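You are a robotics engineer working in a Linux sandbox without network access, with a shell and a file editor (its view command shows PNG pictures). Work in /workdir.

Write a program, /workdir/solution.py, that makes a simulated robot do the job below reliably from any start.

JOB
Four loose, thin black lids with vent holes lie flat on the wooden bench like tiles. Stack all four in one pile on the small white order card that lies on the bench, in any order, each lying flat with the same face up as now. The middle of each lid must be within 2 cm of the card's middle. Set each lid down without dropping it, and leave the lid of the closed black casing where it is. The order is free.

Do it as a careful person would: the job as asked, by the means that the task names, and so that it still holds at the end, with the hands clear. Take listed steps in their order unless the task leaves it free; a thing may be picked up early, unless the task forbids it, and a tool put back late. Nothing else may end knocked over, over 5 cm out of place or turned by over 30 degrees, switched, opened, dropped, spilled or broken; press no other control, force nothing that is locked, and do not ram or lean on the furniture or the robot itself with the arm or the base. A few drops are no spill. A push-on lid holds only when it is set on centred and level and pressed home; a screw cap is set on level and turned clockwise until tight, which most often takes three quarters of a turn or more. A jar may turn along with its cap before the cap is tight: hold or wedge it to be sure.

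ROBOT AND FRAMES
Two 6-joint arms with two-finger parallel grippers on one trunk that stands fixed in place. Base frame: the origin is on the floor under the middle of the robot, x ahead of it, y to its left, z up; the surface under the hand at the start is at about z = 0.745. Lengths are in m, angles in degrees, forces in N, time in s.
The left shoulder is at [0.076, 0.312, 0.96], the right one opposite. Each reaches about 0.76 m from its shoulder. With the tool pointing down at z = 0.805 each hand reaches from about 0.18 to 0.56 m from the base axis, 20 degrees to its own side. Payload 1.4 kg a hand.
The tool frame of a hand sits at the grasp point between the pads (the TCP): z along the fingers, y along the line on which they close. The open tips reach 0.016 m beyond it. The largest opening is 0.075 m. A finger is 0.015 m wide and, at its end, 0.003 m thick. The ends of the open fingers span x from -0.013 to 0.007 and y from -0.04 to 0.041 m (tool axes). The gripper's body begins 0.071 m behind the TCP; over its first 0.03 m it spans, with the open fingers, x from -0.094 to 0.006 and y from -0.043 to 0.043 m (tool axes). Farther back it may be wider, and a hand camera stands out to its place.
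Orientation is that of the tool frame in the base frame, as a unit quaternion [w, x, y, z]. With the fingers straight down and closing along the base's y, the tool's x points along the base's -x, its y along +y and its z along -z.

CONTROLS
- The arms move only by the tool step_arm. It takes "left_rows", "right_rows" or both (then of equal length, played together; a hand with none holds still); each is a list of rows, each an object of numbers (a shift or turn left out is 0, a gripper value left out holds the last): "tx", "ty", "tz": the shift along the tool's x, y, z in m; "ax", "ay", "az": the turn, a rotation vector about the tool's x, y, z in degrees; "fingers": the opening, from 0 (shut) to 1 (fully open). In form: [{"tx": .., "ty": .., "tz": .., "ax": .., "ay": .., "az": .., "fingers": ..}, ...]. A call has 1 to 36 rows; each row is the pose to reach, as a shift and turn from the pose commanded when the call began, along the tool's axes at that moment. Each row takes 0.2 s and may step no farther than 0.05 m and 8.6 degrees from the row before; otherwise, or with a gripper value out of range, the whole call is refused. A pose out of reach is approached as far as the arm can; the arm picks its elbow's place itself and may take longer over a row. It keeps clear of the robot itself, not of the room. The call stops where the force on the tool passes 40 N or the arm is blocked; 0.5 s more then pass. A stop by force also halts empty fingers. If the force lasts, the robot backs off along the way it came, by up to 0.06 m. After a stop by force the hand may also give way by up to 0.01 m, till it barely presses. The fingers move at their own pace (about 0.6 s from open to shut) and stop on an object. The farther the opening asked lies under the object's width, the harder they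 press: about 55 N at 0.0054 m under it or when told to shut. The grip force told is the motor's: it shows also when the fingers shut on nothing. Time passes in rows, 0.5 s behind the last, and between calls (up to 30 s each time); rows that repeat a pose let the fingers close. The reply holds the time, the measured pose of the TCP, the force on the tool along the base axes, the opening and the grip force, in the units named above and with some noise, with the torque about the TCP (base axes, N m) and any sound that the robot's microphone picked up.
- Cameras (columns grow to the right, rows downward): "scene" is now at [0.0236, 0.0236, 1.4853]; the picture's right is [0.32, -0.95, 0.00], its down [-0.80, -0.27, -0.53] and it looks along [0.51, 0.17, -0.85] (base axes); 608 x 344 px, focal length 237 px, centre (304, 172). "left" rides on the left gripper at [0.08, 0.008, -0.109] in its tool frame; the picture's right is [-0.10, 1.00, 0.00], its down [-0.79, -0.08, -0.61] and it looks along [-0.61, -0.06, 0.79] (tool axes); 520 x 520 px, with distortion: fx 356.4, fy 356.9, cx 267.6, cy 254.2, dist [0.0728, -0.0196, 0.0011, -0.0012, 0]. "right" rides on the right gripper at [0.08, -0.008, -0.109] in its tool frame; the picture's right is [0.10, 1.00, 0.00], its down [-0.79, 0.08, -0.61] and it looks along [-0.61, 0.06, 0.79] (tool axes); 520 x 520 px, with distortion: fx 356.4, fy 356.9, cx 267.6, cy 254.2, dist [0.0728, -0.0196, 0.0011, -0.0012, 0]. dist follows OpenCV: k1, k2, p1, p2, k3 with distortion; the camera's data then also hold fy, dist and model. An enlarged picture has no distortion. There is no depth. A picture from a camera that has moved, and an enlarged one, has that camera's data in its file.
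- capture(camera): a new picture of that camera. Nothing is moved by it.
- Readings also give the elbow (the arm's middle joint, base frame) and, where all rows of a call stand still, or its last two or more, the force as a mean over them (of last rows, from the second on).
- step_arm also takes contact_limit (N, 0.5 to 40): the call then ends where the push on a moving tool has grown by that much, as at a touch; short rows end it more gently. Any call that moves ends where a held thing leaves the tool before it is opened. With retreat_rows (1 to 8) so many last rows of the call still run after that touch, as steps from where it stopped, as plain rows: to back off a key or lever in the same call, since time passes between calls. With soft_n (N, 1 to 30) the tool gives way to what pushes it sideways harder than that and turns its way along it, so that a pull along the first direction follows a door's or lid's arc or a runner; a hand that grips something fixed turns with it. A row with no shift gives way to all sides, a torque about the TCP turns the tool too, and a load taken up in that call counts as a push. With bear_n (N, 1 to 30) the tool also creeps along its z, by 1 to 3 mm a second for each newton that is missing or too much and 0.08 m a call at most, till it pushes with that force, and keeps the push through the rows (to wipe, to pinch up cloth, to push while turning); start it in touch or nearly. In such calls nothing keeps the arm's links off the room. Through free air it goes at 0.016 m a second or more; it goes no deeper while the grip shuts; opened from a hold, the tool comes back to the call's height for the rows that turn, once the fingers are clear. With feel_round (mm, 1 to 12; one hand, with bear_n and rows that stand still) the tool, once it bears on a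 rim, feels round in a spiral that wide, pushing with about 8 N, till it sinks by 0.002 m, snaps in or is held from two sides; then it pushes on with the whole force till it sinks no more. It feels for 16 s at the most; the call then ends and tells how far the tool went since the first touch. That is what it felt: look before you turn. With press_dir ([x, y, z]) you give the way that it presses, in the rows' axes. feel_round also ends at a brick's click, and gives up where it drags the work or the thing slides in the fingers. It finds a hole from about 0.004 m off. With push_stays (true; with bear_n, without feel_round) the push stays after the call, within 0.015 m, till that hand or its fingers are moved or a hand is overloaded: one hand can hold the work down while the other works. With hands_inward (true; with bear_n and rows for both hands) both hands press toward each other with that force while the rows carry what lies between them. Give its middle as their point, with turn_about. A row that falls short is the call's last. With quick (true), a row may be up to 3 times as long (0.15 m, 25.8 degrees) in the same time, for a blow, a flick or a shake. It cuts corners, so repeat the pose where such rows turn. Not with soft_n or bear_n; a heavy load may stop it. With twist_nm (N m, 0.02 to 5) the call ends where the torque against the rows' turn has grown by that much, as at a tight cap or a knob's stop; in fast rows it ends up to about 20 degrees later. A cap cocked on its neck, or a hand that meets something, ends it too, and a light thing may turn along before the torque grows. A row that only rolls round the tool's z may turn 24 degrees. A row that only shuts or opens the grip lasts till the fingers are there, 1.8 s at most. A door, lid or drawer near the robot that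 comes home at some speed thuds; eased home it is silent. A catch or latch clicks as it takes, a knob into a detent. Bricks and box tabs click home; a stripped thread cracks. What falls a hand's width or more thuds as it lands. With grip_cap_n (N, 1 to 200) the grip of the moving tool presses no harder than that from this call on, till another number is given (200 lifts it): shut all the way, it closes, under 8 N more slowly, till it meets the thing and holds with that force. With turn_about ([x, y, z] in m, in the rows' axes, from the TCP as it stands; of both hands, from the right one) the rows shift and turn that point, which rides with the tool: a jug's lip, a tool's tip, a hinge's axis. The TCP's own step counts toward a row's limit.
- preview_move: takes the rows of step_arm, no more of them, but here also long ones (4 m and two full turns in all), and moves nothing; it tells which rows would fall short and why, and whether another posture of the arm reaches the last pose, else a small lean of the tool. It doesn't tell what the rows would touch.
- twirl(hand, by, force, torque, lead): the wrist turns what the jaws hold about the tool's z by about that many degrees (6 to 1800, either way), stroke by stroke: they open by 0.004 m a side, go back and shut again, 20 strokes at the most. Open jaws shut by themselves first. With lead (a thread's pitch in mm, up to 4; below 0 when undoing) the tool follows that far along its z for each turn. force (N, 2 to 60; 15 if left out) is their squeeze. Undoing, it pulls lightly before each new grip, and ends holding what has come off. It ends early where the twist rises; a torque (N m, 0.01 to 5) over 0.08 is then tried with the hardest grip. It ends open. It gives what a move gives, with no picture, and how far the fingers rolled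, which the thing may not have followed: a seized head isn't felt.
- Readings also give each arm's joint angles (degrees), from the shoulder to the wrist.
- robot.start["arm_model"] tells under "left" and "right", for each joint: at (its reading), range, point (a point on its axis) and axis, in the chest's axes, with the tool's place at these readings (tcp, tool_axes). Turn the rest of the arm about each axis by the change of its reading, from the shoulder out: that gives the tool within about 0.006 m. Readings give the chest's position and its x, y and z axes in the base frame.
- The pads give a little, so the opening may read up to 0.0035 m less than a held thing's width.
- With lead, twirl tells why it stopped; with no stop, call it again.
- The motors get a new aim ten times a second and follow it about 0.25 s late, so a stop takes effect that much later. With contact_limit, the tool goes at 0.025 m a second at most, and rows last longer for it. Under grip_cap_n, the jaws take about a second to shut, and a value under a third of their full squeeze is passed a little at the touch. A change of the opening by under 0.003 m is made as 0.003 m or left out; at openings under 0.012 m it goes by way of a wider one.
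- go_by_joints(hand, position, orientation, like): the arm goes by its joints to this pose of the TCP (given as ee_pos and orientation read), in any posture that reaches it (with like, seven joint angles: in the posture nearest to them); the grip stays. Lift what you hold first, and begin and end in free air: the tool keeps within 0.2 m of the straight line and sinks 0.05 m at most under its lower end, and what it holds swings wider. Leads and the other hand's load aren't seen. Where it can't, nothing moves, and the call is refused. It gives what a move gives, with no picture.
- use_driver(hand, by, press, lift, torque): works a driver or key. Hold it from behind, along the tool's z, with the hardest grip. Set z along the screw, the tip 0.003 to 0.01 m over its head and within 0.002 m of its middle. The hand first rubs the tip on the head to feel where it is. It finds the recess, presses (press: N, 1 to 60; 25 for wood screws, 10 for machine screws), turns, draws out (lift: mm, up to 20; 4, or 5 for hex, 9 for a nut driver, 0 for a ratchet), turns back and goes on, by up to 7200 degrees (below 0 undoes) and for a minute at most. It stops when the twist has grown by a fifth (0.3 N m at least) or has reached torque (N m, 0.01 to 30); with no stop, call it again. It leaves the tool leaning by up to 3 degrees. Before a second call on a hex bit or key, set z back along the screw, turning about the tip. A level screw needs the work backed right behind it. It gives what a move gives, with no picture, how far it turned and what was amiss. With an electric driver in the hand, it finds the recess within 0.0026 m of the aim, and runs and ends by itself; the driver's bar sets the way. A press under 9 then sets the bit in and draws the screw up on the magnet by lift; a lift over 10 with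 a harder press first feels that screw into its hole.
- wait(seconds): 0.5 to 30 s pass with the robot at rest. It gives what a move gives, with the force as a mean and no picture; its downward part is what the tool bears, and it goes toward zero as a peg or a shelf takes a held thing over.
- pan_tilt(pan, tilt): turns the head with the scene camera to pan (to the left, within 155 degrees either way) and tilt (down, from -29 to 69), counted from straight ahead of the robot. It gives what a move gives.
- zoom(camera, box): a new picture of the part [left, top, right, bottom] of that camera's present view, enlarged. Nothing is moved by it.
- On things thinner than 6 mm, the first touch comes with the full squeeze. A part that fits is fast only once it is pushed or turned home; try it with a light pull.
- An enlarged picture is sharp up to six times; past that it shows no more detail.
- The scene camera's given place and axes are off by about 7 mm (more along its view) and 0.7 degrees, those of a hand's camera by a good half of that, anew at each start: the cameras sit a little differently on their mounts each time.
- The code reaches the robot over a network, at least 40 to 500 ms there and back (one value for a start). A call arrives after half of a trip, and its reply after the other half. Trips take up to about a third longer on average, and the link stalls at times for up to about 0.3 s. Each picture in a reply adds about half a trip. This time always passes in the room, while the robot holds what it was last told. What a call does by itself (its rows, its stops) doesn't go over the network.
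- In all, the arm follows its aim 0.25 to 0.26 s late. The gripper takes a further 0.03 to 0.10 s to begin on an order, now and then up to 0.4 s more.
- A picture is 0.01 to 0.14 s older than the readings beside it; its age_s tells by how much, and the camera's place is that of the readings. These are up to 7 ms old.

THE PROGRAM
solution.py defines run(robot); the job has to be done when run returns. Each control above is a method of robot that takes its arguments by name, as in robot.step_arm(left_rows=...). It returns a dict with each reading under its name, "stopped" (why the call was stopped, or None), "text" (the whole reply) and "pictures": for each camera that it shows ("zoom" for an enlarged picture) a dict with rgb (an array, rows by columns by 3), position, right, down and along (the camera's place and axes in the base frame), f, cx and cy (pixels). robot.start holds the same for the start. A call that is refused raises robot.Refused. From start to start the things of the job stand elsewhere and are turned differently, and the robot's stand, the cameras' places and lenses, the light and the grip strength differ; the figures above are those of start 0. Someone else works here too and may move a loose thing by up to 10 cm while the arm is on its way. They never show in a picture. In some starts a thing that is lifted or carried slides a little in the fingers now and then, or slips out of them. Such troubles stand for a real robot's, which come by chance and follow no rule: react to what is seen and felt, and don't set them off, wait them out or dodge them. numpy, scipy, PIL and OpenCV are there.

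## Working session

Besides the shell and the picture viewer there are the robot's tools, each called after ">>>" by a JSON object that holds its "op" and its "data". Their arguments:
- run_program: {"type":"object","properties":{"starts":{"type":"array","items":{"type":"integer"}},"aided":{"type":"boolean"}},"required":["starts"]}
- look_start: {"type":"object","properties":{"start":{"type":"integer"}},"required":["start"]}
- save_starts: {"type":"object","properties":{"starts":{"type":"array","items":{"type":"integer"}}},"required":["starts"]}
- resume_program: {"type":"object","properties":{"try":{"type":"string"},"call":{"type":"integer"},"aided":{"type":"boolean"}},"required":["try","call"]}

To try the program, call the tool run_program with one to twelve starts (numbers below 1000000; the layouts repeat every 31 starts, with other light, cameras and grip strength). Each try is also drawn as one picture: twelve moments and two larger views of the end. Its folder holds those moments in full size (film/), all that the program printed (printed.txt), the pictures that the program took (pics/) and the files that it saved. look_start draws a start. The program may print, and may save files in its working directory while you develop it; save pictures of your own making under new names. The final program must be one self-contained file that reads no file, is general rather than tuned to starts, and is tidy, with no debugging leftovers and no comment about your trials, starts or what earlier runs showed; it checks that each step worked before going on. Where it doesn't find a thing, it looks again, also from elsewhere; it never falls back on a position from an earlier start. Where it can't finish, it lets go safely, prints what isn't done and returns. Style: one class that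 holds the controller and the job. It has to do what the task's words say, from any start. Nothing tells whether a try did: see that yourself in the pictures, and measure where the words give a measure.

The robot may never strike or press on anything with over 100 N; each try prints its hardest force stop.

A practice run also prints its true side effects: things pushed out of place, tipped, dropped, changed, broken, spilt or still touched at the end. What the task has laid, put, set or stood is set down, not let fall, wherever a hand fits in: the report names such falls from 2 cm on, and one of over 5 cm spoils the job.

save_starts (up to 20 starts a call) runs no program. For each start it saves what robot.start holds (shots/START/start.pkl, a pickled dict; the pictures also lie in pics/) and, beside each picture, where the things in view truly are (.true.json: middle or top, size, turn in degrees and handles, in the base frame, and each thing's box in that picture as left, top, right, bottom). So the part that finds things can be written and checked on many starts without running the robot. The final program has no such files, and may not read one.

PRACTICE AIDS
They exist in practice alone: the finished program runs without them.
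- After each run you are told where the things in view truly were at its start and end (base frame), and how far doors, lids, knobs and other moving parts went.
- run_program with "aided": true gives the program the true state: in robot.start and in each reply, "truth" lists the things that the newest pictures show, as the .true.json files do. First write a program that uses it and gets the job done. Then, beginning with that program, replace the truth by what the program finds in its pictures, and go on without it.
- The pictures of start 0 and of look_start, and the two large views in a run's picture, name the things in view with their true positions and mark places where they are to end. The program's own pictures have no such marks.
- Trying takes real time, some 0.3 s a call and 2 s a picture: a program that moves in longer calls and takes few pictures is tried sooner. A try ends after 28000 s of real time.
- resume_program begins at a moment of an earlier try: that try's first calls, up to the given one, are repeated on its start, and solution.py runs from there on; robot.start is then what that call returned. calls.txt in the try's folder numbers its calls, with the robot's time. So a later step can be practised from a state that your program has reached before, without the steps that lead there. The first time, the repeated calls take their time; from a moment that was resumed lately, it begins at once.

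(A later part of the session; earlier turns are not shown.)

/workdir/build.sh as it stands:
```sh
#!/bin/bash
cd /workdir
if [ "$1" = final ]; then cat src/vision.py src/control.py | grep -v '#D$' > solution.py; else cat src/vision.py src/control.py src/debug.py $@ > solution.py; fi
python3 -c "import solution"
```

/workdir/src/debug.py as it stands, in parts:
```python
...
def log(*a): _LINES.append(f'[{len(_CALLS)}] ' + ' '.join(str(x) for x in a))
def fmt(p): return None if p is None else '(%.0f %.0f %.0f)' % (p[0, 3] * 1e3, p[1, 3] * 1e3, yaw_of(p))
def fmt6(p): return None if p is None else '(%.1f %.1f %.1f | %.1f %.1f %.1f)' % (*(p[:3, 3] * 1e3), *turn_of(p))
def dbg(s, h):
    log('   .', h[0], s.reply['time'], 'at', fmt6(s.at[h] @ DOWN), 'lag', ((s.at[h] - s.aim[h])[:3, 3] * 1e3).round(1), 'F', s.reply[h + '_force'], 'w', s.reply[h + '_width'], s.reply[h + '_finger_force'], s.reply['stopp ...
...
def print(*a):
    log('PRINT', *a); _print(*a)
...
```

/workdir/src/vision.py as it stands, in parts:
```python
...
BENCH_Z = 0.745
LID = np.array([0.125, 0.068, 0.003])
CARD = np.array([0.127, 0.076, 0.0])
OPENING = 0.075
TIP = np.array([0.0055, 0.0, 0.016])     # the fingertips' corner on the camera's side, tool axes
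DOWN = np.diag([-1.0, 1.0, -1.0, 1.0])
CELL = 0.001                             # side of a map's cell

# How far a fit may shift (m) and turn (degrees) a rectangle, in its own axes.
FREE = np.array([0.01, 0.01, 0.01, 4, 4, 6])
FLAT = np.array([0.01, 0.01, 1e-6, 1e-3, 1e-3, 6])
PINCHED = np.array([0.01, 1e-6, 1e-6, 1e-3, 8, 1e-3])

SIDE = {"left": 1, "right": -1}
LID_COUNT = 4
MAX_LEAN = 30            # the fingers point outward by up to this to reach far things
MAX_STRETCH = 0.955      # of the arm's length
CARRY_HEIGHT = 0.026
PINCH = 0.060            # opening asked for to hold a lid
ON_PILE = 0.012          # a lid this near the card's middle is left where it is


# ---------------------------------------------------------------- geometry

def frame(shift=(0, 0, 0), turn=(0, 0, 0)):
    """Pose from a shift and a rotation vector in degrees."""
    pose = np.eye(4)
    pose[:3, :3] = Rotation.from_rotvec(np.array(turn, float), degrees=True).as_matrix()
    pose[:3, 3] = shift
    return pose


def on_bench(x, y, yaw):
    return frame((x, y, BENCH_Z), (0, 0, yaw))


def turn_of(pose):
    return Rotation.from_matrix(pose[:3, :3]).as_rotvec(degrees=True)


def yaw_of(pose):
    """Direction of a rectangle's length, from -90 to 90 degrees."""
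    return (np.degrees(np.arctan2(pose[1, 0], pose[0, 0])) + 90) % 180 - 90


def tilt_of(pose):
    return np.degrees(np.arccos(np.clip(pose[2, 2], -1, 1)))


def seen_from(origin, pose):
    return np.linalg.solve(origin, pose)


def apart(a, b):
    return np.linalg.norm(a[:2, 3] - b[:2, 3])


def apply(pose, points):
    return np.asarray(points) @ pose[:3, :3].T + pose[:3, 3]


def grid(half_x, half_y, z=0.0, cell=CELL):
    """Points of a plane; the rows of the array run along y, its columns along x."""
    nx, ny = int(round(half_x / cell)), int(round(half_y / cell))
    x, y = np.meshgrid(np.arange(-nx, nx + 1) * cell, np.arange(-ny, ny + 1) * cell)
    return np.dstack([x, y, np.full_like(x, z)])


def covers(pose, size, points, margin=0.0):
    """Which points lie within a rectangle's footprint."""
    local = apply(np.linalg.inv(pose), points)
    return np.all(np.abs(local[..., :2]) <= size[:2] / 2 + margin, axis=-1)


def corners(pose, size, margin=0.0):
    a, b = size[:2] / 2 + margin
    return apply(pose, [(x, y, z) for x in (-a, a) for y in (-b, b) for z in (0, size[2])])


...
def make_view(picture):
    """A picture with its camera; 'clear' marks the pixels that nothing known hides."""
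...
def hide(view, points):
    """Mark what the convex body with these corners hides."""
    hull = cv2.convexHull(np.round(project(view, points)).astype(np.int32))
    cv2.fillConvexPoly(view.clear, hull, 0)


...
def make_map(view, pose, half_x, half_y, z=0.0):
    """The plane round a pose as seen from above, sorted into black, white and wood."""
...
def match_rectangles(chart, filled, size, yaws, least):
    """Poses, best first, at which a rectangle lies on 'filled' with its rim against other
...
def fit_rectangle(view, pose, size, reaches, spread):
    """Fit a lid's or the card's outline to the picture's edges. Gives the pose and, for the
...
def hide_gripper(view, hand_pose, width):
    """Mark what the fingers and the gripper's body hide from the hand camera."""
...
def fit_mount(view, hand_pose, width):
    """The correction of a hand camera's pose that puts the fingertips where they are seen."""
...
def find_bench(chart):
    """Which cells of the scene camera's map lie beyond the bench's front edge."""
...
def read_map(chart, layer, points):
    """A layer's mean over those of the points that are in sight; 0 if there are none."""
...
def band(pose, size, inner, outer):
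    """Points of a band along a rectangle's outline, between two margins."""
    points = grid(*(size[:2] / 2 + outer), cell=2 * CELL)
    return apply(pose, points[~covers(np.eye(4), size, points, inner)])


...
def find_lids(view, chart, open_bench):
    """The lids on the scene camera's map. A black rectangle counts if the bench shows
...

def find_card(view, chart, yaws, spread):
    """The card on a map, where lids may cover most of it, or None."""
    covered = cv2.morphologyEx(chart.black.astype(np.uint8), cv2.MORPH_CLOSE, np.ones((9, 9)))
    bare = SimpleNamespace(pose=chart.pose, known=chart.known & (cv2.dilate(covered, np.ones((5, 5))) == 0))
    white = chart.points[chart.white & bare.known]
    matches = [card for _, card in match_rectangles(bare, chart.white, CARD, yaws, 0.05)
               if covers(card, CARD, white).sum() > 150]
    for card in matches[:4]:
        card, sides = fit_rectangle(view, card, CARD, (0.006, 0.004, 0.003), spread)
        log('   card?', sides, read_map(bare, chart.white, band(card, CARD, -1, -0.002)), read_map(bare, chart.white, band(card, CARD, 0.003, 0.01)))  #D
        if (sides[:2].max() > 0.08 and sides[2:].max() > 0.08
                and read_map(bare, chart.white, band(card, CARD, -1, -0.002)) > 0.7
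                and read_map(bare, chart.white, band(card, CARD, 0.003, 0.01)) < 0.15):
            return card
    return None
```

View /workdir/pics/a.png

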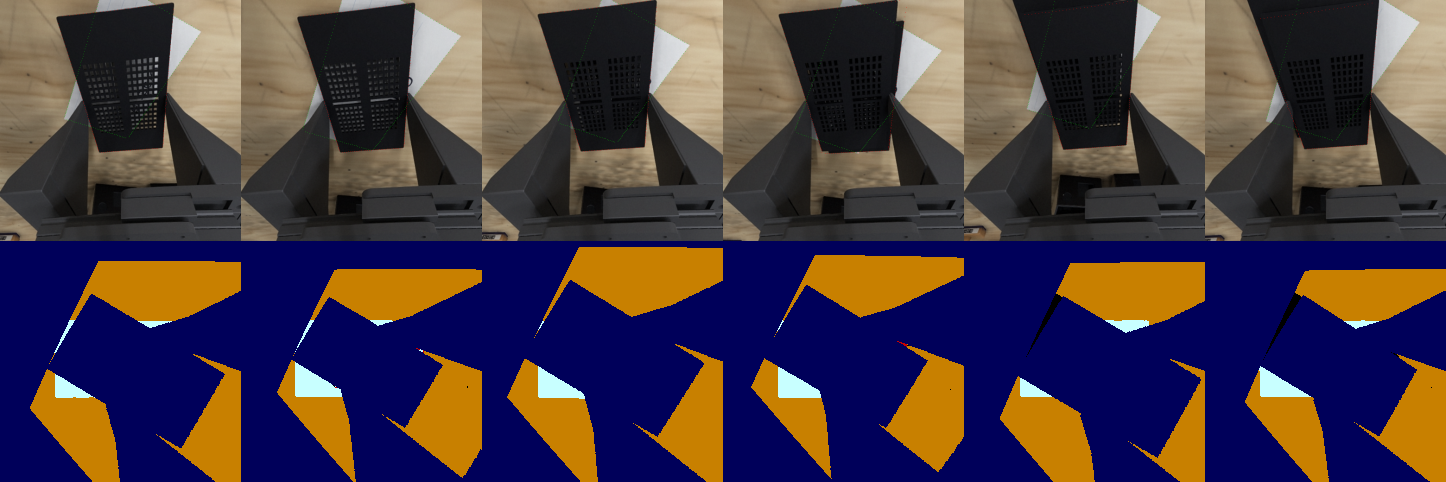

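```bash
cd /workdir; python3 - <<'E'
s=open('src/vision.py').read()
a=s.index("def find_card(")
s=s[:a]+'''def find_card(view, chart, yaws, spread):
    """The card on a map, where lids may cover most of it, or None."""
    covered = cv2.morphologyEx(chart.black.astype(np.uint8), cv2.MORPH_CLOSE, np.ones((9, 9)))
    bare = SimpleNamespace(
        pose=chart.pose, known=(chart.white | chart.wood) & (cv2.dilate(covered, np.ones((5, 5))) == 0))
    white = chart.points[chart.white & bare.known]

    def fills(card, slack):
        return (covers(card, CARD, white).sum() > 150
                and read_map(bare, chart.white, band(card, CARD, -1, -slack)) > 0.8
                and read_map(bare, chart.white, band(card, CARD, slack, 0.012)) < 0.15)

    for _, card in match_rectangles(bare, chart.white, CARD, yaws, 0.05):
        if fills(card, 0.005):
            card, sides = fit_rectangle(view, card, CARD, (0.006, 0.004, 0.003), spread)
            log('   card?', sides, fills(card, 0.003))  #D
            if sides[:2].max() > 0.08 and sides[2:].max() > 0.08 and fills(card, 0.003):
                return card
    return None
'''
a=s.index("# How far a fit");b=s.index("# ---------------------------------------------------------------- geometry")
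s=s[:a]+'''# How far a fit may shift (m) and turn (degrees) a rectangle, in its own axes.
FREE = np.array([0.01, 0.01, 0.01, 4, 4, 6])
NEARLY_FLAT = np.array([0.01, 0.01, 0.004, 1.5, 1.5, 4])
FLAT = np.array([0.01, 0.01, 1e-6, 1e-3, 1e-3, 6])
PINCHED = np.array([0.005, 1e-6, 1e-6, 1e-3, 3, 1e-3])

SIDE = {"left": 1, "right": -1}
LID_COUNT = 4
MAX_ROUNDS = 24
MAX_LEAN = 34            # the fingers point outward by up to this to reach far things
MAX_STRETCH = 0.955      # of the arm's length
CARRY_HEIGHT = 0.02
PINCH = 0.060            # opening asked for to hold a lid
ON_PILE = 0.014          # a lid this near the card's middle is left where it is


'''+s[b:]
open('src/vision.py','w').write(s)
E
cat > src/control.py <<'E'


# ---------------------------------------------------------------- reach and room

def grasp_pose(lid, lean):
    """The hand across a lid's middle, its tips level with the lid's underside."""
    return lid @ frame((-0.003, 0, 0.0006 + 0.0023 * np.sin(np.radians(lean))), (0, -lean, 0)) @ DOWN


def raised(pose, height):
    return frame((0, 0, height)) @ pose


def stretch(hand, pose):
    """The share of its length that the arm needs for a hand's pose."""
    wrist = apply(pose, (-0.0495, 0, -0.183)) - (0.06, 0.3 * SIDE[hand], 0.96)
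    radius = np.linalg.norm(wrist[:2])
    link = np.array([pose[:2, 2] @ wrist[:2] / radius, pose[2, 2]])
    return np.linalg.norm((radius - 0.02, wrist[2]) - 0.0735 * link / np.linalg.norm(link)) / 0.516


def facing(hand, pose):
    """A rectangle's pose with its x pointing away from that hand's shoulder."""
    outward = pose[:2, 3] - (0.06, 0.3 * SIDE[hand])
    return pose if pose[:2, 0] @ outward >= 0 else pose @ frame(turn=(0, 0, 180))


def least_lean(hand, *places):
    """The least lean with which the hand reaches lids at all these places; inf if none does."""
    for lean in range(2, MAX_LEAN + 1, 2):
        if all(stretch(hand, grasp_pose(facing(hand, place), lean)) < MAX_STRETCH for place in places):
            return lean
    return np.inf


def best_hand(lid, *places):
    """The hand that suits a lid and reaches these places too, or None."""
    hand = min(SIDE, key=lambda hand: least_lean(hand, lid, *places) - 20 * SIDE[hand] * lid[1, 3])
    return hand if least_lean(hand, lid, *places) <= MAX_LEAN else None


def finger_room(lid):
    """The patches beside a lid on which the open fingertips come down."""
    patch = grid(0.014, 0.004, cell=2 * CELL).reshape(-1, 3)
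    return apply(lid, np.vstack([patch + (0.003, y, 0) for y in (-0.04, 0.04)]))


def footprint(place, margin):
    return apply(place, grid(*(LID[:2] / 2 + margin), cell=2 * CELL))


def in_the_way(lid, points):
    return covers(lid, LID, points).any()


def between(start, end):
    """Poses along the straight way from one to the other."""
    way = seen_from(start, end)
    count = 2 + int(apart(start, end) / 0.02)
    return [start @ frame(way[:3, 3] * part, turn_of(way) * part) for part in np.linspace(0, 1, count)]


def plan_pile(card, lids):
    """The pile's place: on the card's middle, turned so that the card's corners stay in sight,
    that the loose lids are not in the way and that both hands reach it with little lean."""
    def cost(place):
        blocking = sum(in_the_way(lid, footprint(place, 0.01)) for lid in lids)
        leans = [min(least_lean(hand, place), 60) for hand in SIDE]
        hiding = max(0, 35 - abs(yaw_of(seen_from(card, place))))
        return 100 * max(blocking - 1, 0) + max(leans) + 0.3 * (min(leans) + hiding) + 0.1 * abs(yaw_of(place))

    places = [on_bench(*card[:2, 3], yaw) for yaw in range(-45, 46, 3)]
    return min((place for place in places if abs(yaw_of(seen_from(card, place))) >= 24), key=cost)


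def spots_round(lid, yaw):
    """Places round a lid, the nearest first."""
    for radius in np.arange(0.02, 0.45, 0.015):
        for angle in np.radians(np.arange(0, 360, 15)):
            yield on_bench(*lid[:2, 3] - radius * np.array([np.cos(angle), np.sin(angle)]), yaw)


# ---------------------------------------------------------------- the robot and the job

class LidStacker:
    def __init__(self, robot):
        self.robot = robot
        self.reply = None
        self.at = {}                    # each hand's pose as read
        self.take_readings(robot.start)
        self.aim = dict(self.at)        # and as commanded
        self.camera = {hand: seen_from(self.at[hand], make_view(robot.start["pictures"][hand]).pose)
                       for hand in SIDE}
        self.mount = {}                 # correction of each hand camera's pose
        self.bias = {hand: np.eye(4) for hand in SIDE}   # from the map to a hand's readings
        self.parked = set()
        self.chart = None               # the scene camera's latest map
        self.open_bench = None          # its cells that no casing or other dark thing stands on
        self.card = None
        self.loose, self.piled = [], []  # the lids on the map, those that moved last first
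        self.stacked = 0
        self.missed_card = None         # where a hand looked for the card in vain

    # ---- moving

    def take_readings(self, reply):
        self.reply = reply
        for hand in SIDE:
            w, *xyz = reply[hand + "_orientation"]
            turn = Rotation.from_quat([*xyz, w]).as_rotvec(degrees=True)
            self.at[hand] = frame(reply[hand + "_ee_pos"], turn) @ frame(TIP)

    def play(self, hand, rows):
        self.take_readings(self.robot.step_arm(**{hand + "_rows": rows}))
        dbg(self, hand)  #D
        if self.reply["stopped"]:
            self.aim[hand] = self.at[hand]
            raise RuntimeError(f"the {hand} hand stopped: {self.reply['stopped']}")

    def move(self, hand, goal, stride):
        """Command a straight move that starts and ends gently, by at most stride a row."""
        self.parked.discard(hand)
        start = self.aim[hand]
        way = seen_from(start, goal)
        shift, turn = way[:3, 3], turn_of(way)
        count = int(np.ceil(1.5 * max(np.linalg.norm(shift) / stride, np.linalg.norm(turn) / 7, 0.1)))
        parts = [t * t * (3 - 2 * t) for t in np.arange(1, count + 1) / count] + [1]
        for first in range(0, len(parts), 36):
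            poses = [start @ frame(shift * part, turn * part) for part in parts[first:first + 36]]
            steps = [frame(TIP) @ seen_from(self.aim[hand], pose) @ frame(-TIP) for pose in poses]
            self.play(hand, [dict(zip(("tx", "ty", "tz", "ax", "ay", "az"),
                                      map(float, (*step[:3, 3], *turn_of(step))))) for step in steps])
            self.aim[hand] = poses[-1]

    def nudge(self, hand, goal, gain=1.0):
        """Move the command by what the reading lacks: the soft joints lag behind it."""
        lack = seen_from(self.at[hand], goal)
        self.move(hand, self.aim[hand] @ frame(gain * lack[:3, 3], gain * turn_of(lack)), 0.012)

    def lag(self, hand):
        """How far the command lies below the hand; on a surface it measures the push."""
        return self.at[hand][2, 3] - self.aim[hand][2, 3]

    def touch_down(self, hand, level):
        """Sink, slowly from near this level on, until the hand no longer follows its command."""
        heights = []
        while self.at[hand][2, 3] > level - 0.035 and len(heights) < 40:
            heights.append(self.at[hand][2, 3])
            if len(heights) > 2 and heights[-3] - heights[-1] < 0.0015 and self.lag(hand) > 0.0095:
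                return
            step = np.clip(heights[-1] - level, 0.003, 0.012)
            self.move(hand, raised(self.aim[hand], -step), 0.005)
        raise RuntimeError(f"the {hand} hand finds no surface under it")

    def rise(self, hand, height):
        """Straight up until the fingertips are about this high over the bench."""
        lack = BENCH_Z + self.bias[hand][2, 3] + height - self.at[hand][2, 3]
        if lack > 0.002:
            self.move(hand, raised(self.at[hand], lack + 0.006), 0.01 + lack / 5)

    def park(self, hand):
        """Out of the scene camera's view and the other arm's way."""
        if hand not in self.parked:
            self.rise(hand, 0.09)
            self.move(hand, frame((0.2, 0.55 * SIDE[hand], 0.98)) @ DOWN, 0.045)
            self.parked.add(hand)

    def set_fingers(self, hand, opening):
        if abs(self.reply[hand + "_width"] - opening) > 0.001:
            self.play(hand, [{"fingers": opening / OPENING}] * 3)

    def holds(self, hand):
        return (PINCH + 0.003 < self.reply[hand + "_width"] < OPENING - 0.002
                and self.reply[hand + "_finger_force"] > 5)

    def as_read(self, hand, pose):
        """Where a pose on the map is by that hand's readings."""
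        read = frame(turn=turn_of(self.bias[hand])) @ pose
        read[:3, 3] = pose[:3, 3] + self.bias[hand][:3, 3]
        return read

    def learn_bias(self, hand, mapped, seen):
        self.bias[hand] = frame(seen[:3, 3] - mapped[:3, 3], turn_of(seen @ np.linalg.inv(mapped)))

    # ---- looking

    def map_bench(self, pan):
        """Map the bench with the scene camera; gives the card, or None, and the lids."""
        if not np.allclose(self.reply["head pan, tilt"], (pan, 58), atol=0.5):
            self.take_readings(self.robot.pan_tilt(pan=pan, tilt=58))
        scene = self.robot.start["pictures"]["scene"]
        half = np.array([0.78, 0.44]) * scene["f"]
        box = np.concatenate([(scene["cx"], scene["cy"]) + sign * half for sign in (-1, 1)])
        view = make_view(self.robot.zoom(camera="scene", box=[int(v) for v in box])["pictures"]["zoom"])
        chart = self.chart = make_map(view, on_bench(0.52, 0, 0), 0.32, 0.7, LID[2] / 2)
        chart.bench = find_bench(chart)
        chart.white &= chart.bench
        chart.wood &= chart.bench
        if self.open_bench is None:
            self.open_bench = chart.known & ~chart.black | ~chart.bench
        lids = find_lids(view, chart, self.open_bench)
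        for lid in lids:
            self.open_bench |= covers(lid, LID, chart.points, 0.005)
        return find_card(view, chart, np.arange(-90, 90, 5), FLAT), lids

    def survey(self):
        """Find the card and the lids; the head looks from other angles while one is missing."""
        for hand in SIDE:
            self.park(hand)
        for pan in (0, 20, -20, 0):
            card, lids = self.map_bench(pan)
            if card is None and self.card is not None and any(apart(lid, self.card) < ON_PILE for lid in lids):
                card = self.card        # wholly hidden under the pile
            log('survey', pan, fmt(card), [fmt(l) for l in lids])  #D
            if card is None:
                continue
            middle = frame((0.002, 0, 0)) @ card     # a pile's height shifts it on the map
            piled = [lid for lid in lids if apart(lid, middle) <= ON_PILE]
            loose = [lid for lid in lids if apart(lid, middle) > ON_PILE]
            if loose or self.stacked >= LID_COUNT:
                break
        if card is None:
            raise RuntimeError("the card is not to be seen")
        before = self.loose + self.piled
        self.card, self.piled = card, piled
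        self.loose = sorted(loose, key=lambda lid: next(
            (k for k, old in enumerate(before) if apart(lid, old) < 0.005), -1))
        self.stacked = min(max(self.stacked, 1), LID_COUNT - len(loose)) if piled else 0

    def look(self, hand):
        """A picture of the hand's camera, with the gripper marked as hiding."""
        view = make_view(self.robot.capture(camera=hand)["pictures"][hand])
        self.at[hand] = view.pose @ np.linalg.inv(self.camera[hand])
        if hand in self.mount:
            view.pose = view.pose @ self.mount[hand]
            hide_gripper(view, self.at[hand], self.reply[hand + "_width"])
        return view

    def calibrate(self, hand):
        """Find how the camera sits on the hand, from the fingertips against bare wood."""
        bare = cv2.erode(self.chart.wood.astype(np.uint8), np.ones((111, 1)))
        room = cv2.distanceTransform(bare, cv2.DIST_C, 3) * CELL
        distance = np.linalg.norm(self.chart.points[..., :2] - (0.45, 0.35 * SIDE[hand]), axis=2)
        merit = np.minimum(room, 0.05) - 0.15 * distance
        for _ in range(8):
            spot = self.chart.points[np.unravel_index(np.argmax(merit), merit.shape)]
            merit[np.linalg.norm(self.chart.points - spot, axis=2) < 0.03] = -1
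            poses = [frame(spot + (-0.6 * height, 0, height)) @ DOWN for height in (0.075, 0.12, 0.17)]
            pose = next((pose for pose in poses if stretch(hand, pose) < MAX_STRETCH), None)
            if pose is not None:
                self.move(hand, pose, 0.045)
                view = self.look(hand)
                mount = fit_mount(view, self.at[hand], self.reply[hand + "_width"])
                log('mount', hand, spot, fmt6(mount))  #D
                if mount is not None:
                    self.mount[hand] = mount
                    return
        raise RuntimeError(f"the {hand} camera does not show the fingertips clearly")

    def spot_lid(self, hand, lid, lean):
        """Go to see a lid of the map with the hand camera; gives its pose by the readings."""
        self.set_fingers(hand, OPENING)
        if hand not in self.mount:
            self.calibrate(hand)
        expected = self.as_read(hand, lid)
        back = 0.035 + 0.06 * np.tan(np.radians(lean))
        self.move(hand, grasp_pose(expected @ frame((-back, 0, 0.06)), lean), 0.04)
        view = self.look(hand)
        chart = make_map(view, expected, 0.18, 0.18, LID[2] / 2)
        others = [seen_from(lid, other) for other in self.loose + self.piled if 0 < apart(other, lid) < 0.16]
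        ranked = []
        for score, seen in match_rectangles(chart, chart.black, LID, np.arange(-12, 13, 3), 0.35):
            if apart(seen, expected) < 0.05:
                missing = sum(read_map(chart, ~chart.black, band(seen @ other, LID, -0.02, -0.005))
                              for other in others)
                ranked.append((score - 0.3 * missing, seen))
        for _, seen in sorted(ranked, key=lambda entry: -entry[0])[:3]:
            seen, sides = fit_rectangle(view, seen, LID, (0.008, 0.004, 0.002), FREE)
            log('spot', fmt6(seen_from(lid, seen)), sides)  #D
            if np.sort(sides)[1] > 0.2 and sides.sum() > 1.5:
                self.learn_bias(hand, lid, seen)
                return seen
        raise RuntimeError("a lid is not where the scene camera saw it")

    def refit_lid(self, hand, lid):
        seen, sides = fit_rectangle(self.look(hand), lid, LID, (0.006, 0.003, 0.002), 0.3 * FREE)
        log('refit', fmt6(seen_from(lid, seen)), sides, 'hand', fmt6(seen_from(seen, self.at[hand] @ DOWN)))  #D
        if np.sort(sides)[1] < 0.2 or sides.sum() < 1.3:
            raise RuntimeError("a lid is not where the hand camera saw it")
        return seen

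    def refit_held(self, hand, view, held):
        """The held lid's pose in the hand; it can slide along the fingers and tip between them."""
        if not self.holds(hand):
            raise RuntimeError("a lid has slipped out of the fingers")
        seen, sides = fit_rectangle(view, self.at[hand] @ held, LID, (0.004, 0.002), PINCHED)
        log('held', fmt6(seen_from(self.at[hand] @ held, seen)), sides)  #D
        return held

    def spot_card(self, hand, view, held, card):
        """The card under the held lid, by the readings; None if it isn't there."""
        hide(view, corners(self.at[hand] @ held, LID, 0.001))
        seen = find_card(view, make_map(view, card, 0.12, 0.12), np.arange(-9, 10, 3), NEARLY_FLAT)
        log('card', None if seen is None else fmt6(seen_from(card, seen)))  #D
        return seen if seen is not None and apart(seen, card) < 0.03 else None

    # ---- handling a lid

    def pick(self, hand, lid, lean):
        """Pinch a lid by its long edges; gives its pose in the hand."""
        for step, height in enumerate((0.022, 0.014, 0.009) + (0.007,) * 9):
            self.nudge(hand, grasp_pose(lid @ frame((0, 0, height)), lean), 0.75 if step else 1)
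            lid = self.refit_lid(hand, lid)
            error = seen_from(lid, self.at[hand] @ seen_from(grasp_pose(lid, lean), lid))
            if (np.all(np.abs(error[:3, 3]) < (0.006, 0.0012, 0.0105))
                    and np.all(np.abs(turn_of(error)) < (0.45, 2, 1.5))):
                break
        self.touch_down(hand, grasp_pose(lid, lean)[2, 3])
        lid = self.refit_lid(hand, lid)
        error = seen_from(lid, self.at[hand] @ seen_from(grasp_pose(lid, lean), lid))
        log('CONTACT', hand, 'lean', lean, 'steps', step, fmt6(error))  #D
        if error[2, 3] > 0.0017:
            raise RuntimeError("a fingertip has not come down beside the lid")
        self.set_fingers(hand, PINCH)
        if not self.holds(hand):
            raise RuntimeError("the fingers missed a lid")
        lid = self.refit_lid(hand, lid)
        return seen_from(self.at[hand], lid)

    def carry(self, hand, held, start, end, height):
        """Carry the held lid low from one place of the map to another, in front of the casings."""
        way = [end]
        if not self.passes(start, end, ~self.open_bench, 0.015):
            near, far = sorted((start, end), key=lambda place: place[0, 3])
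            way.insert(0, frame((near[0, 3] - far[0, 3], 0, 0)) @ far)
        self.rise(hand, height)
        for place in way:
            self.move(hand, raised(self.as_read(hand, place), height) @ np.linalg.inv(held), 0.02)

    def set_down(self, hand, level):
        """Lower the held lid till it lies, take the push off it and let go."""
        self.touch_down(hand, level)
        self.move(hand, raised(self.at[hand], -0.003), 0.01)
        self.set_fingers(hand, OPENING)
        self.rise(hand, 0.04)

    def transfer(self, hand, lid, place, onto_card):
        """Take a lid to a place: a free spot on the bench, or the pile's place on the card."""
        lid, place = facing(hand, lid), facing(hand, place)
        log('TRANSFER', hand, fmt(lid), fmt(place), onto_card)  #D
        seen = self.spot_lid(hand, lid, least_lean(hand, lid, place))
        held = self.pick(hand, seen, min(least_lean(hand, seen, self.as_read(hand, place)), MAX_LEAN))
        height = CARRY_HEIGHT + self.stacked * LID[2]
        self.carry(hand, held, lid, place, height)
        if not onto_card:
            self.set_down(hand, self.as_read(hand, place)[2, 3] + 0.003)
            return
        goal = self.centre_on_card(hand, held, place)
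        if goal is None:
            self.missed_card = self.card
            self.carry(hand, held, place, lid, height)
            raise RuntimeError("the card is not where the scene camera saw it")
        self.set_down(hand, goal[2, 3])
        self.look(hand)  #D
        self.stacked += 1

    def centre_on_card(self, hand, held, place):
        """Bring the held lid close over the pile. Gives the hand's pose at which the lid will
        lie, or None if the card has gone."""
        card = self.as_read(hand, self.card)
        top = seen_from(self.card, raised(place, self.stacked * LID[2]))
        confirmed = self.missed_card is not None and apart(self.missed_card, self.card) < 0.005
        for height in (0.012, 0.008, 0.007, 0.007, 0.007, 0.007):
            view = self.look(hand)
            held = self.refit_held(hand, view, held)
            seen = self.spot_card(hand, view, held, card)
            if seen is not None:
                card, confirmed = seen, True
            elif not confirmed:
                return None
            error = seen_from(card @ top, self.at[hand] @ held)
            log('over', fmt6(error))  #D
            if np.all(np.abs(error[:3, 3]) < (0.003, 0.002, 0.011)) and tilt_of(error) < 3:
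                break
            self.nudge(hand, card @ top @ frame((0, 0, height)) @ np.linalg.inv(held), 0.8)
        return card @ top @ np.linalg.inv(held)

    def slide(self, hand, lid, spot):
        """Put the fingertips on a lid and slide it to a spot."""
        shift = spot[:3, 3] - lid[:3, 3]
        lid = facing(hand, lid)
        log('SLIDE', hand, fmt(lid), fmt(spot))  #D
        touch = frame((0 if least_lean(hand, lid, spot) <= MAX_LEAN else -0.045, 0, LID[2]))
        lean = min(least_lean(hand, lid @ touch, frame(shift) @ lid @ touch), MAX_LEAN)
        goal = grasp_pose(self.spot_lid(hand, lid, lean) @ touch, lean)
        self.set_fingers(hand, 0.034)
        self.nudge(hand, raised(goal, 0.02))
        self.nudge(hand, raised(goal, 0.01))
        self.touch_down(hand, goal[2, 3])
        self.look(hand)  #D
        end = self.at[hand][:3, 3] + shift
        for _ in range(int(np.linalg.norm(shift) / 0.02) + 4):
            lack = (end - self.at[hand][:3, 3]) * (1, 1, 0)
            if np.linalg.norm(lack) < 0.003:
                break
            step = lack * min(1, 0.02 / np.linalg.norm(lack)) + (0, 0, self.lag(hand) - 0.011)
            self.move(hand, frame(step) @ self.aim[hand], 0.006)
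        self.look(hand)  #D
        self.rise(hand, 0.04)

    def let_go(self):
        """Set down what a hand still holds and take the hands off the bench."""
        for hand in SIDE:
            if hand not in self.parked:
                if self.holds(hand):
                    self.set_down(hand, BENCH_Z + self.bias[hand][2, 3] + 0.012)
                self.rise(hand, 0.04)
                self.set_fingers(hand, OPENING)

    # ---- the job

    def others(self, lid):
        return [other for other in self.loose + self.piled if other is not lid]

    def passes(self, start, end, taken, margin):
        """Whether a lid gets from one place to another without meeting more of the taken cells."""
        shares = [read_map(self.chart, taken, footprint(place, margin)) for place in between(start, end)]
        return max(shares) <= max(shares[0], shares[-1]) + 0.004

    def can_pinch(self, lid):
        """Whether a lid lies by itself, with room for the fingers on both sides."""
        flanks = apply(lid, grid(0.03, 0.06, cell=2 * CELL) + (0.02, 0, 0))
        return (not any(in_the_way(other, finger_room(lid)) or in_the_way(other, footprint(lid, -0.004))
                        for other in self.others(lid))
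                and read_map(self.chart, self.chart.bench, finger_room(lid)) > 0.9
                and read_map(self.chart, ~self.open_bench, flanks) < 0.01)

    def free_spot(self, lid, pile, sliding):
        """The nearest free spot from which a lid can go on to the pile, with the hand that
        slides or carries it there; (None, None) if there is none."""
        points = self.chart.points
        taken = ~self.open_bench | covers(self.card, CARD, points) | covers(pile, LID, points)
        for other in self.others(lid):
            taken |= covers(other, LID, points)
        for spot in spots_round(lid, yaw_of(lid if sliding else pile)):
            if (read_map(self.chart, taken, footprint(spot, 0.018)) > 0.002
                    or read_map(self.chart, self.chart.bench, footprint(spot, 0)) < 0.9
                    or best_hand(spot, pile) is None):
                continue
            if sliding:
                hand = min(SIDE, key=lambda hand: stretch(hand, grasp_pose(facing(hand, lid), 20)))
                if least_lean(hand, spot) <= MAX_LEAN and self.passes(lid, spot, taken, 0):
                    return best_hand(lid, spot) or hand, spot
            elif best_hand(lid, spot):
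                return best_hand(lid, spot), spot
        return None, None

    def next_step(self):
        """Stack one lid, or else move one to where it can be stacked from."""
        pile = (on_bench(*self.card[:2, 3], yaw_of(self.piled[0])) if self.piled
                else plan_pile(self.card, self.loose))
        blocking = [lid for lid in self.loose if in_the_way(lid, footprint(pile, 0.01))]
        uncovered = [lid for k, lid in enumerate(self.loose)
                     if not any(in_the_way(later, footprint(lid, -0.004)) for later in self.loose[:k])]
        for lid in sorted(uncovered, key=lambda lid: (not any(lid is b for b in blocking),
                                                      not self.can_pinch(lid), apart(lid, pile))):
            if self.can_pinch(lid) and best_hand(lid):
                if best_hand(lid, pile) and all(other is lid for other in blocking):
                    return self.transfer(best_hand(lid, pile), lid, pile, onto_card=True)
                hand, spot = self.free_spot(lid, pile, sliding=False)
                if hand:
                    return self.transfer(hand, lid, spot, onto_card=False)
            hand, spot = self.free_spot(lid, pile, sliding=True)
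            if hand:
                return self.slide(hand, lid, spot)
        raise RuntimeError("no hand gets at the remaining lids")

    def run(self):
        for _ in range(MAX_ROUNDS):
            try:
                self.let_go()
                self.survey()
                if not self.loose:
                    break
                self.next_step()
            except (RuntimeError, self.robot.Refused) as trouble:
                print(f"Trouble: {trouble}.")
        self.let_go()
        if self.stacked == LID_COUNT and not self.loose:
            print("All four lids are stacked on the card.")
        else:
            print(f"Not done: only {self.stacked} of the four lids are known to be stacked on the card.")


def run(robot):
    LidStacker(robot).run()
E
echo 'MAX_ROUNDS=10' > src/few.py; bash build.sh src/few.py
```

```text
(no output)
```

>>> {"op": "run_program", "data": {"starts": [3,8,16,4]}}

```text
start 3: the program ran to its end; ended at 244 s after 155 calls; force stops 0; side effects: none; picture: runs/008_start3/film.png
truly, at the start (base frame, m): vented lid middle [0.641, 0.207, 0.747], turned -97.0 degrees; job card middle [0.444, 0.002, 0.745], turned 45.0 degrees; vented lid middle [0.545, 0.145, 0.747], turned -97.0 degrees; vented lid middle [0.464, -0.21, 0.747], turned -97.0 degrees; vented lid middle [0.418, -0.334, 0.747], turned -97.0 degrees; rough large casing middle [0.709, -0.398, 0.785], turned 86.0 degrees
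truly, at the end (base frame, m): vented lid middle [0.449, -0.003, 0.754], turned -101.0 degrees; job card middle [0.444, 0.002, 0.745], turned 45.0 degrees; vented lid middle [0.448, -0.001, 0.747], turned -99.0 degrees; vented lid middle [0.445, 0.003, 0.75], turned -101.0 degrees; vented lid middle [0.445, 0.005, 0.757], turned -101.0 degrees
truly, parts that move: parts scale tare button slides from 0 (shut) to 2 (open) mm: -0 at the start, -0 to -0 on the way, -0 at the end; top tool cabinet drawer slides from 0 (shut) to 335 (open) mm: 0 at the start, 0 to 0 on the way, 0 at the end; press power switch turns from -12 (shut) to 12 (open) degrees: -12 at the start, -12 to -12 on the way, -12 at the end
All four lids are stacked on the card.

start 8: the program ran to its end; ended at 313 s after 217 calls; force stops 0; side effects: none; picture: runs/008_start8/film.png
truly, at the start (base frame, m): vented lid middle [0.413, 0.224, 0.747], turned -91.0 degrees; job card middle [0.467, -0.006, 0.745], turned -102.0 degrees; vented lid middle [0.389, 0.155, 0.747], turned -91.0 degrees; vented lid middle [0.388, -0.195, 0.747], turned -91.0 degrees; vented lid middle [0.376, -0.414, 0.747], turned -91.0 degrees; parts scale tare button middle [0.609, 0.615, 0.764], slid to -0.0 (shut 0.0, open 0.002); prepared casing middle [0.696, 0.428, 0.768], turned -3.0 degrees; first brass insert of the left prepared casing middle [0.72, 0.467, 0.76], slid to 0.0 (shut 0.0, open 0.005); parts scale middle [0.696, 0.669, 0.754], turned -91.0 degrees
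truly, at the end (base frame, m): vented lid middle [0.469, -0.005, 0.754], turned -89.0 degrees; job card middle [0.467, -0.006, 0.745], turned -102.0 degrees; vented lid middle [0.467, -0.006, 0.75], turned -89.0 degrees; vented lid middle [0.467, -0.003, 0.747], turned -89.0 degrees; vented lid middle [0.466, -0.005, 0.757], turned -89.0 degrees
truly, parts that move: parts scale tare button slides from 0 (shut) to 2 (open) mm: -0 at the start, -0 to -0 on the way, -0 at the end; first brass insert of the left prepared casing slides from 0 (shut) to 5 (open) mm: 0 at the start, 0 to 0 on the way, 0 at the end; top tool cabinet drawer slides from 0 (shut) to 335 (open) mm: 0 at the start, 0 to 0 on the way, 0 at the end; press power switch turns from -12 (shut) to 12 (open) degrees: -12 at the start, -12 to -12 on the way, -12 at the end
Trouble: a lid is not where the scene camera saw it.
Trouble: a lid is not where the scene camera saw it.
Not done: only 3 of the four lids are known to be stacked on the card.

start 16: the program ran to its end; ended at 423 s after 316 calls; force stops 0; side effects: none; picture: runs/008_start16/film.png
truly, at the start (base frame, m): vented lid middle [0.58, 0.319, 0.747], turned -85.0 degrees; job card middle [0.516, 0.08, 0.745], turned 5.0 degrees; vented lid middle [0.483, 0.166, 0.747], turned -85.0 degrees; vented lid middle [0.476, -0.141, 0.747], turned -85.0 degrees; vented lid middle [0.481, -0.277, 0.747], turned -85.0 degrees; prepared casing middle [0.681, 0.532, 0.768], turned 3.0 degrees; rough large casing middle [0.767, -0.239, 0.785], turned 98.0 degrees; top tool cabinet drawer middle [0.488, 0.57, 0.525], slid to 0.0 (shut 0.0, open 0.335); parts scale middle [0.655, 0.77, 0.754], turned -85.0 degrees
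truly, at the end (base frame, m): vented lid middle [0.515, 0.08, 0.754], turned -49.0 degrees; job card middle [0.516, 0.08, 0.745], turned 5.0 degrees; vented lid middle [0.517, 0.093, 0.747], turned -48.0 degrees; vented lid middle [0.513, 0.082, 0.75], turned -47.0 degrees; vented lid middle [0.514, 0.081, 0.757], turned -47.0 degrees
truly, parts that move: top tool cabinet drawer slides from 0 (shut) to 335 (open) mm: 0 at the start, 0 to 0 on the way, 0 at the end; press power switch turns from -12 (shut) to 12 (open) degrees: -12 at the start, -12 to -12 on the way, -12 at the end
Trouble: the card is not where the scene camera saw it.
All four lids are stacked on the card.

start 4: the program ran to its end; ended at 228 s after 159 calls; force stops 0; side effects: none; picture: runs/008_start4/film.png
truly, at the start (base frame, m): vented lid middle [0.528, 0.18, 0.747], turned -96.0 degrees; job card middle [0.497, -0.063, 0.745], turned 147.0 degrees; vented lid middle [0.557, 0.039, 0.747], turned -96.0 degrees; vented lid middle [0.392, -0.229, 0.747], turned -96.0 degrees; vented lid middle [0.385, -0.328, 0.747], turned -96.0 degrees; parts scale tare button middle [0.661, 0.555, 0.764], slid to -0.0 (shut 0.0, open 0.002); prepared casing middle [0.733, 0.361, 0.768], turned -8.0 degrees; rough large casing middle [0.671, -0.412, 0.785], turned 87.0 degrees; small casing middle [0.707, -0.043, 0.768], turned -105.0 degrees
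truly, at the end (base frame, m): vented lid middle [0.498, -0.062, 0.754], turned -87.0 degrees; job card middle [0.497, -0.063, 0.745], turned 147.0 degrees; vented lid middle [0.5, -0.065, 0.747], turned -88.0 degrees; vented lid middle [0.497, -0.059, 0.75], turned -87.0 degrees; vented lid middle [0.499, -0.063, 0.757], turned -87.0 degrees
truly, parts that move: parts scale tare button slides from 0 (shut) to 2 (open) mm: -0 at the start, -0 to -0 on the way, -0 at the end; top tool cabinet drawer slides from 0 (shut) to 335 (open) mm: 0 at the start, 0 to 0 on the way, 0 at the end; press power switch turns from -12 (shut) to 12 (open) degrees: -12 at the start, -12 to -12 on the way, -12 at the end
All four lids are stacked on the card.
```

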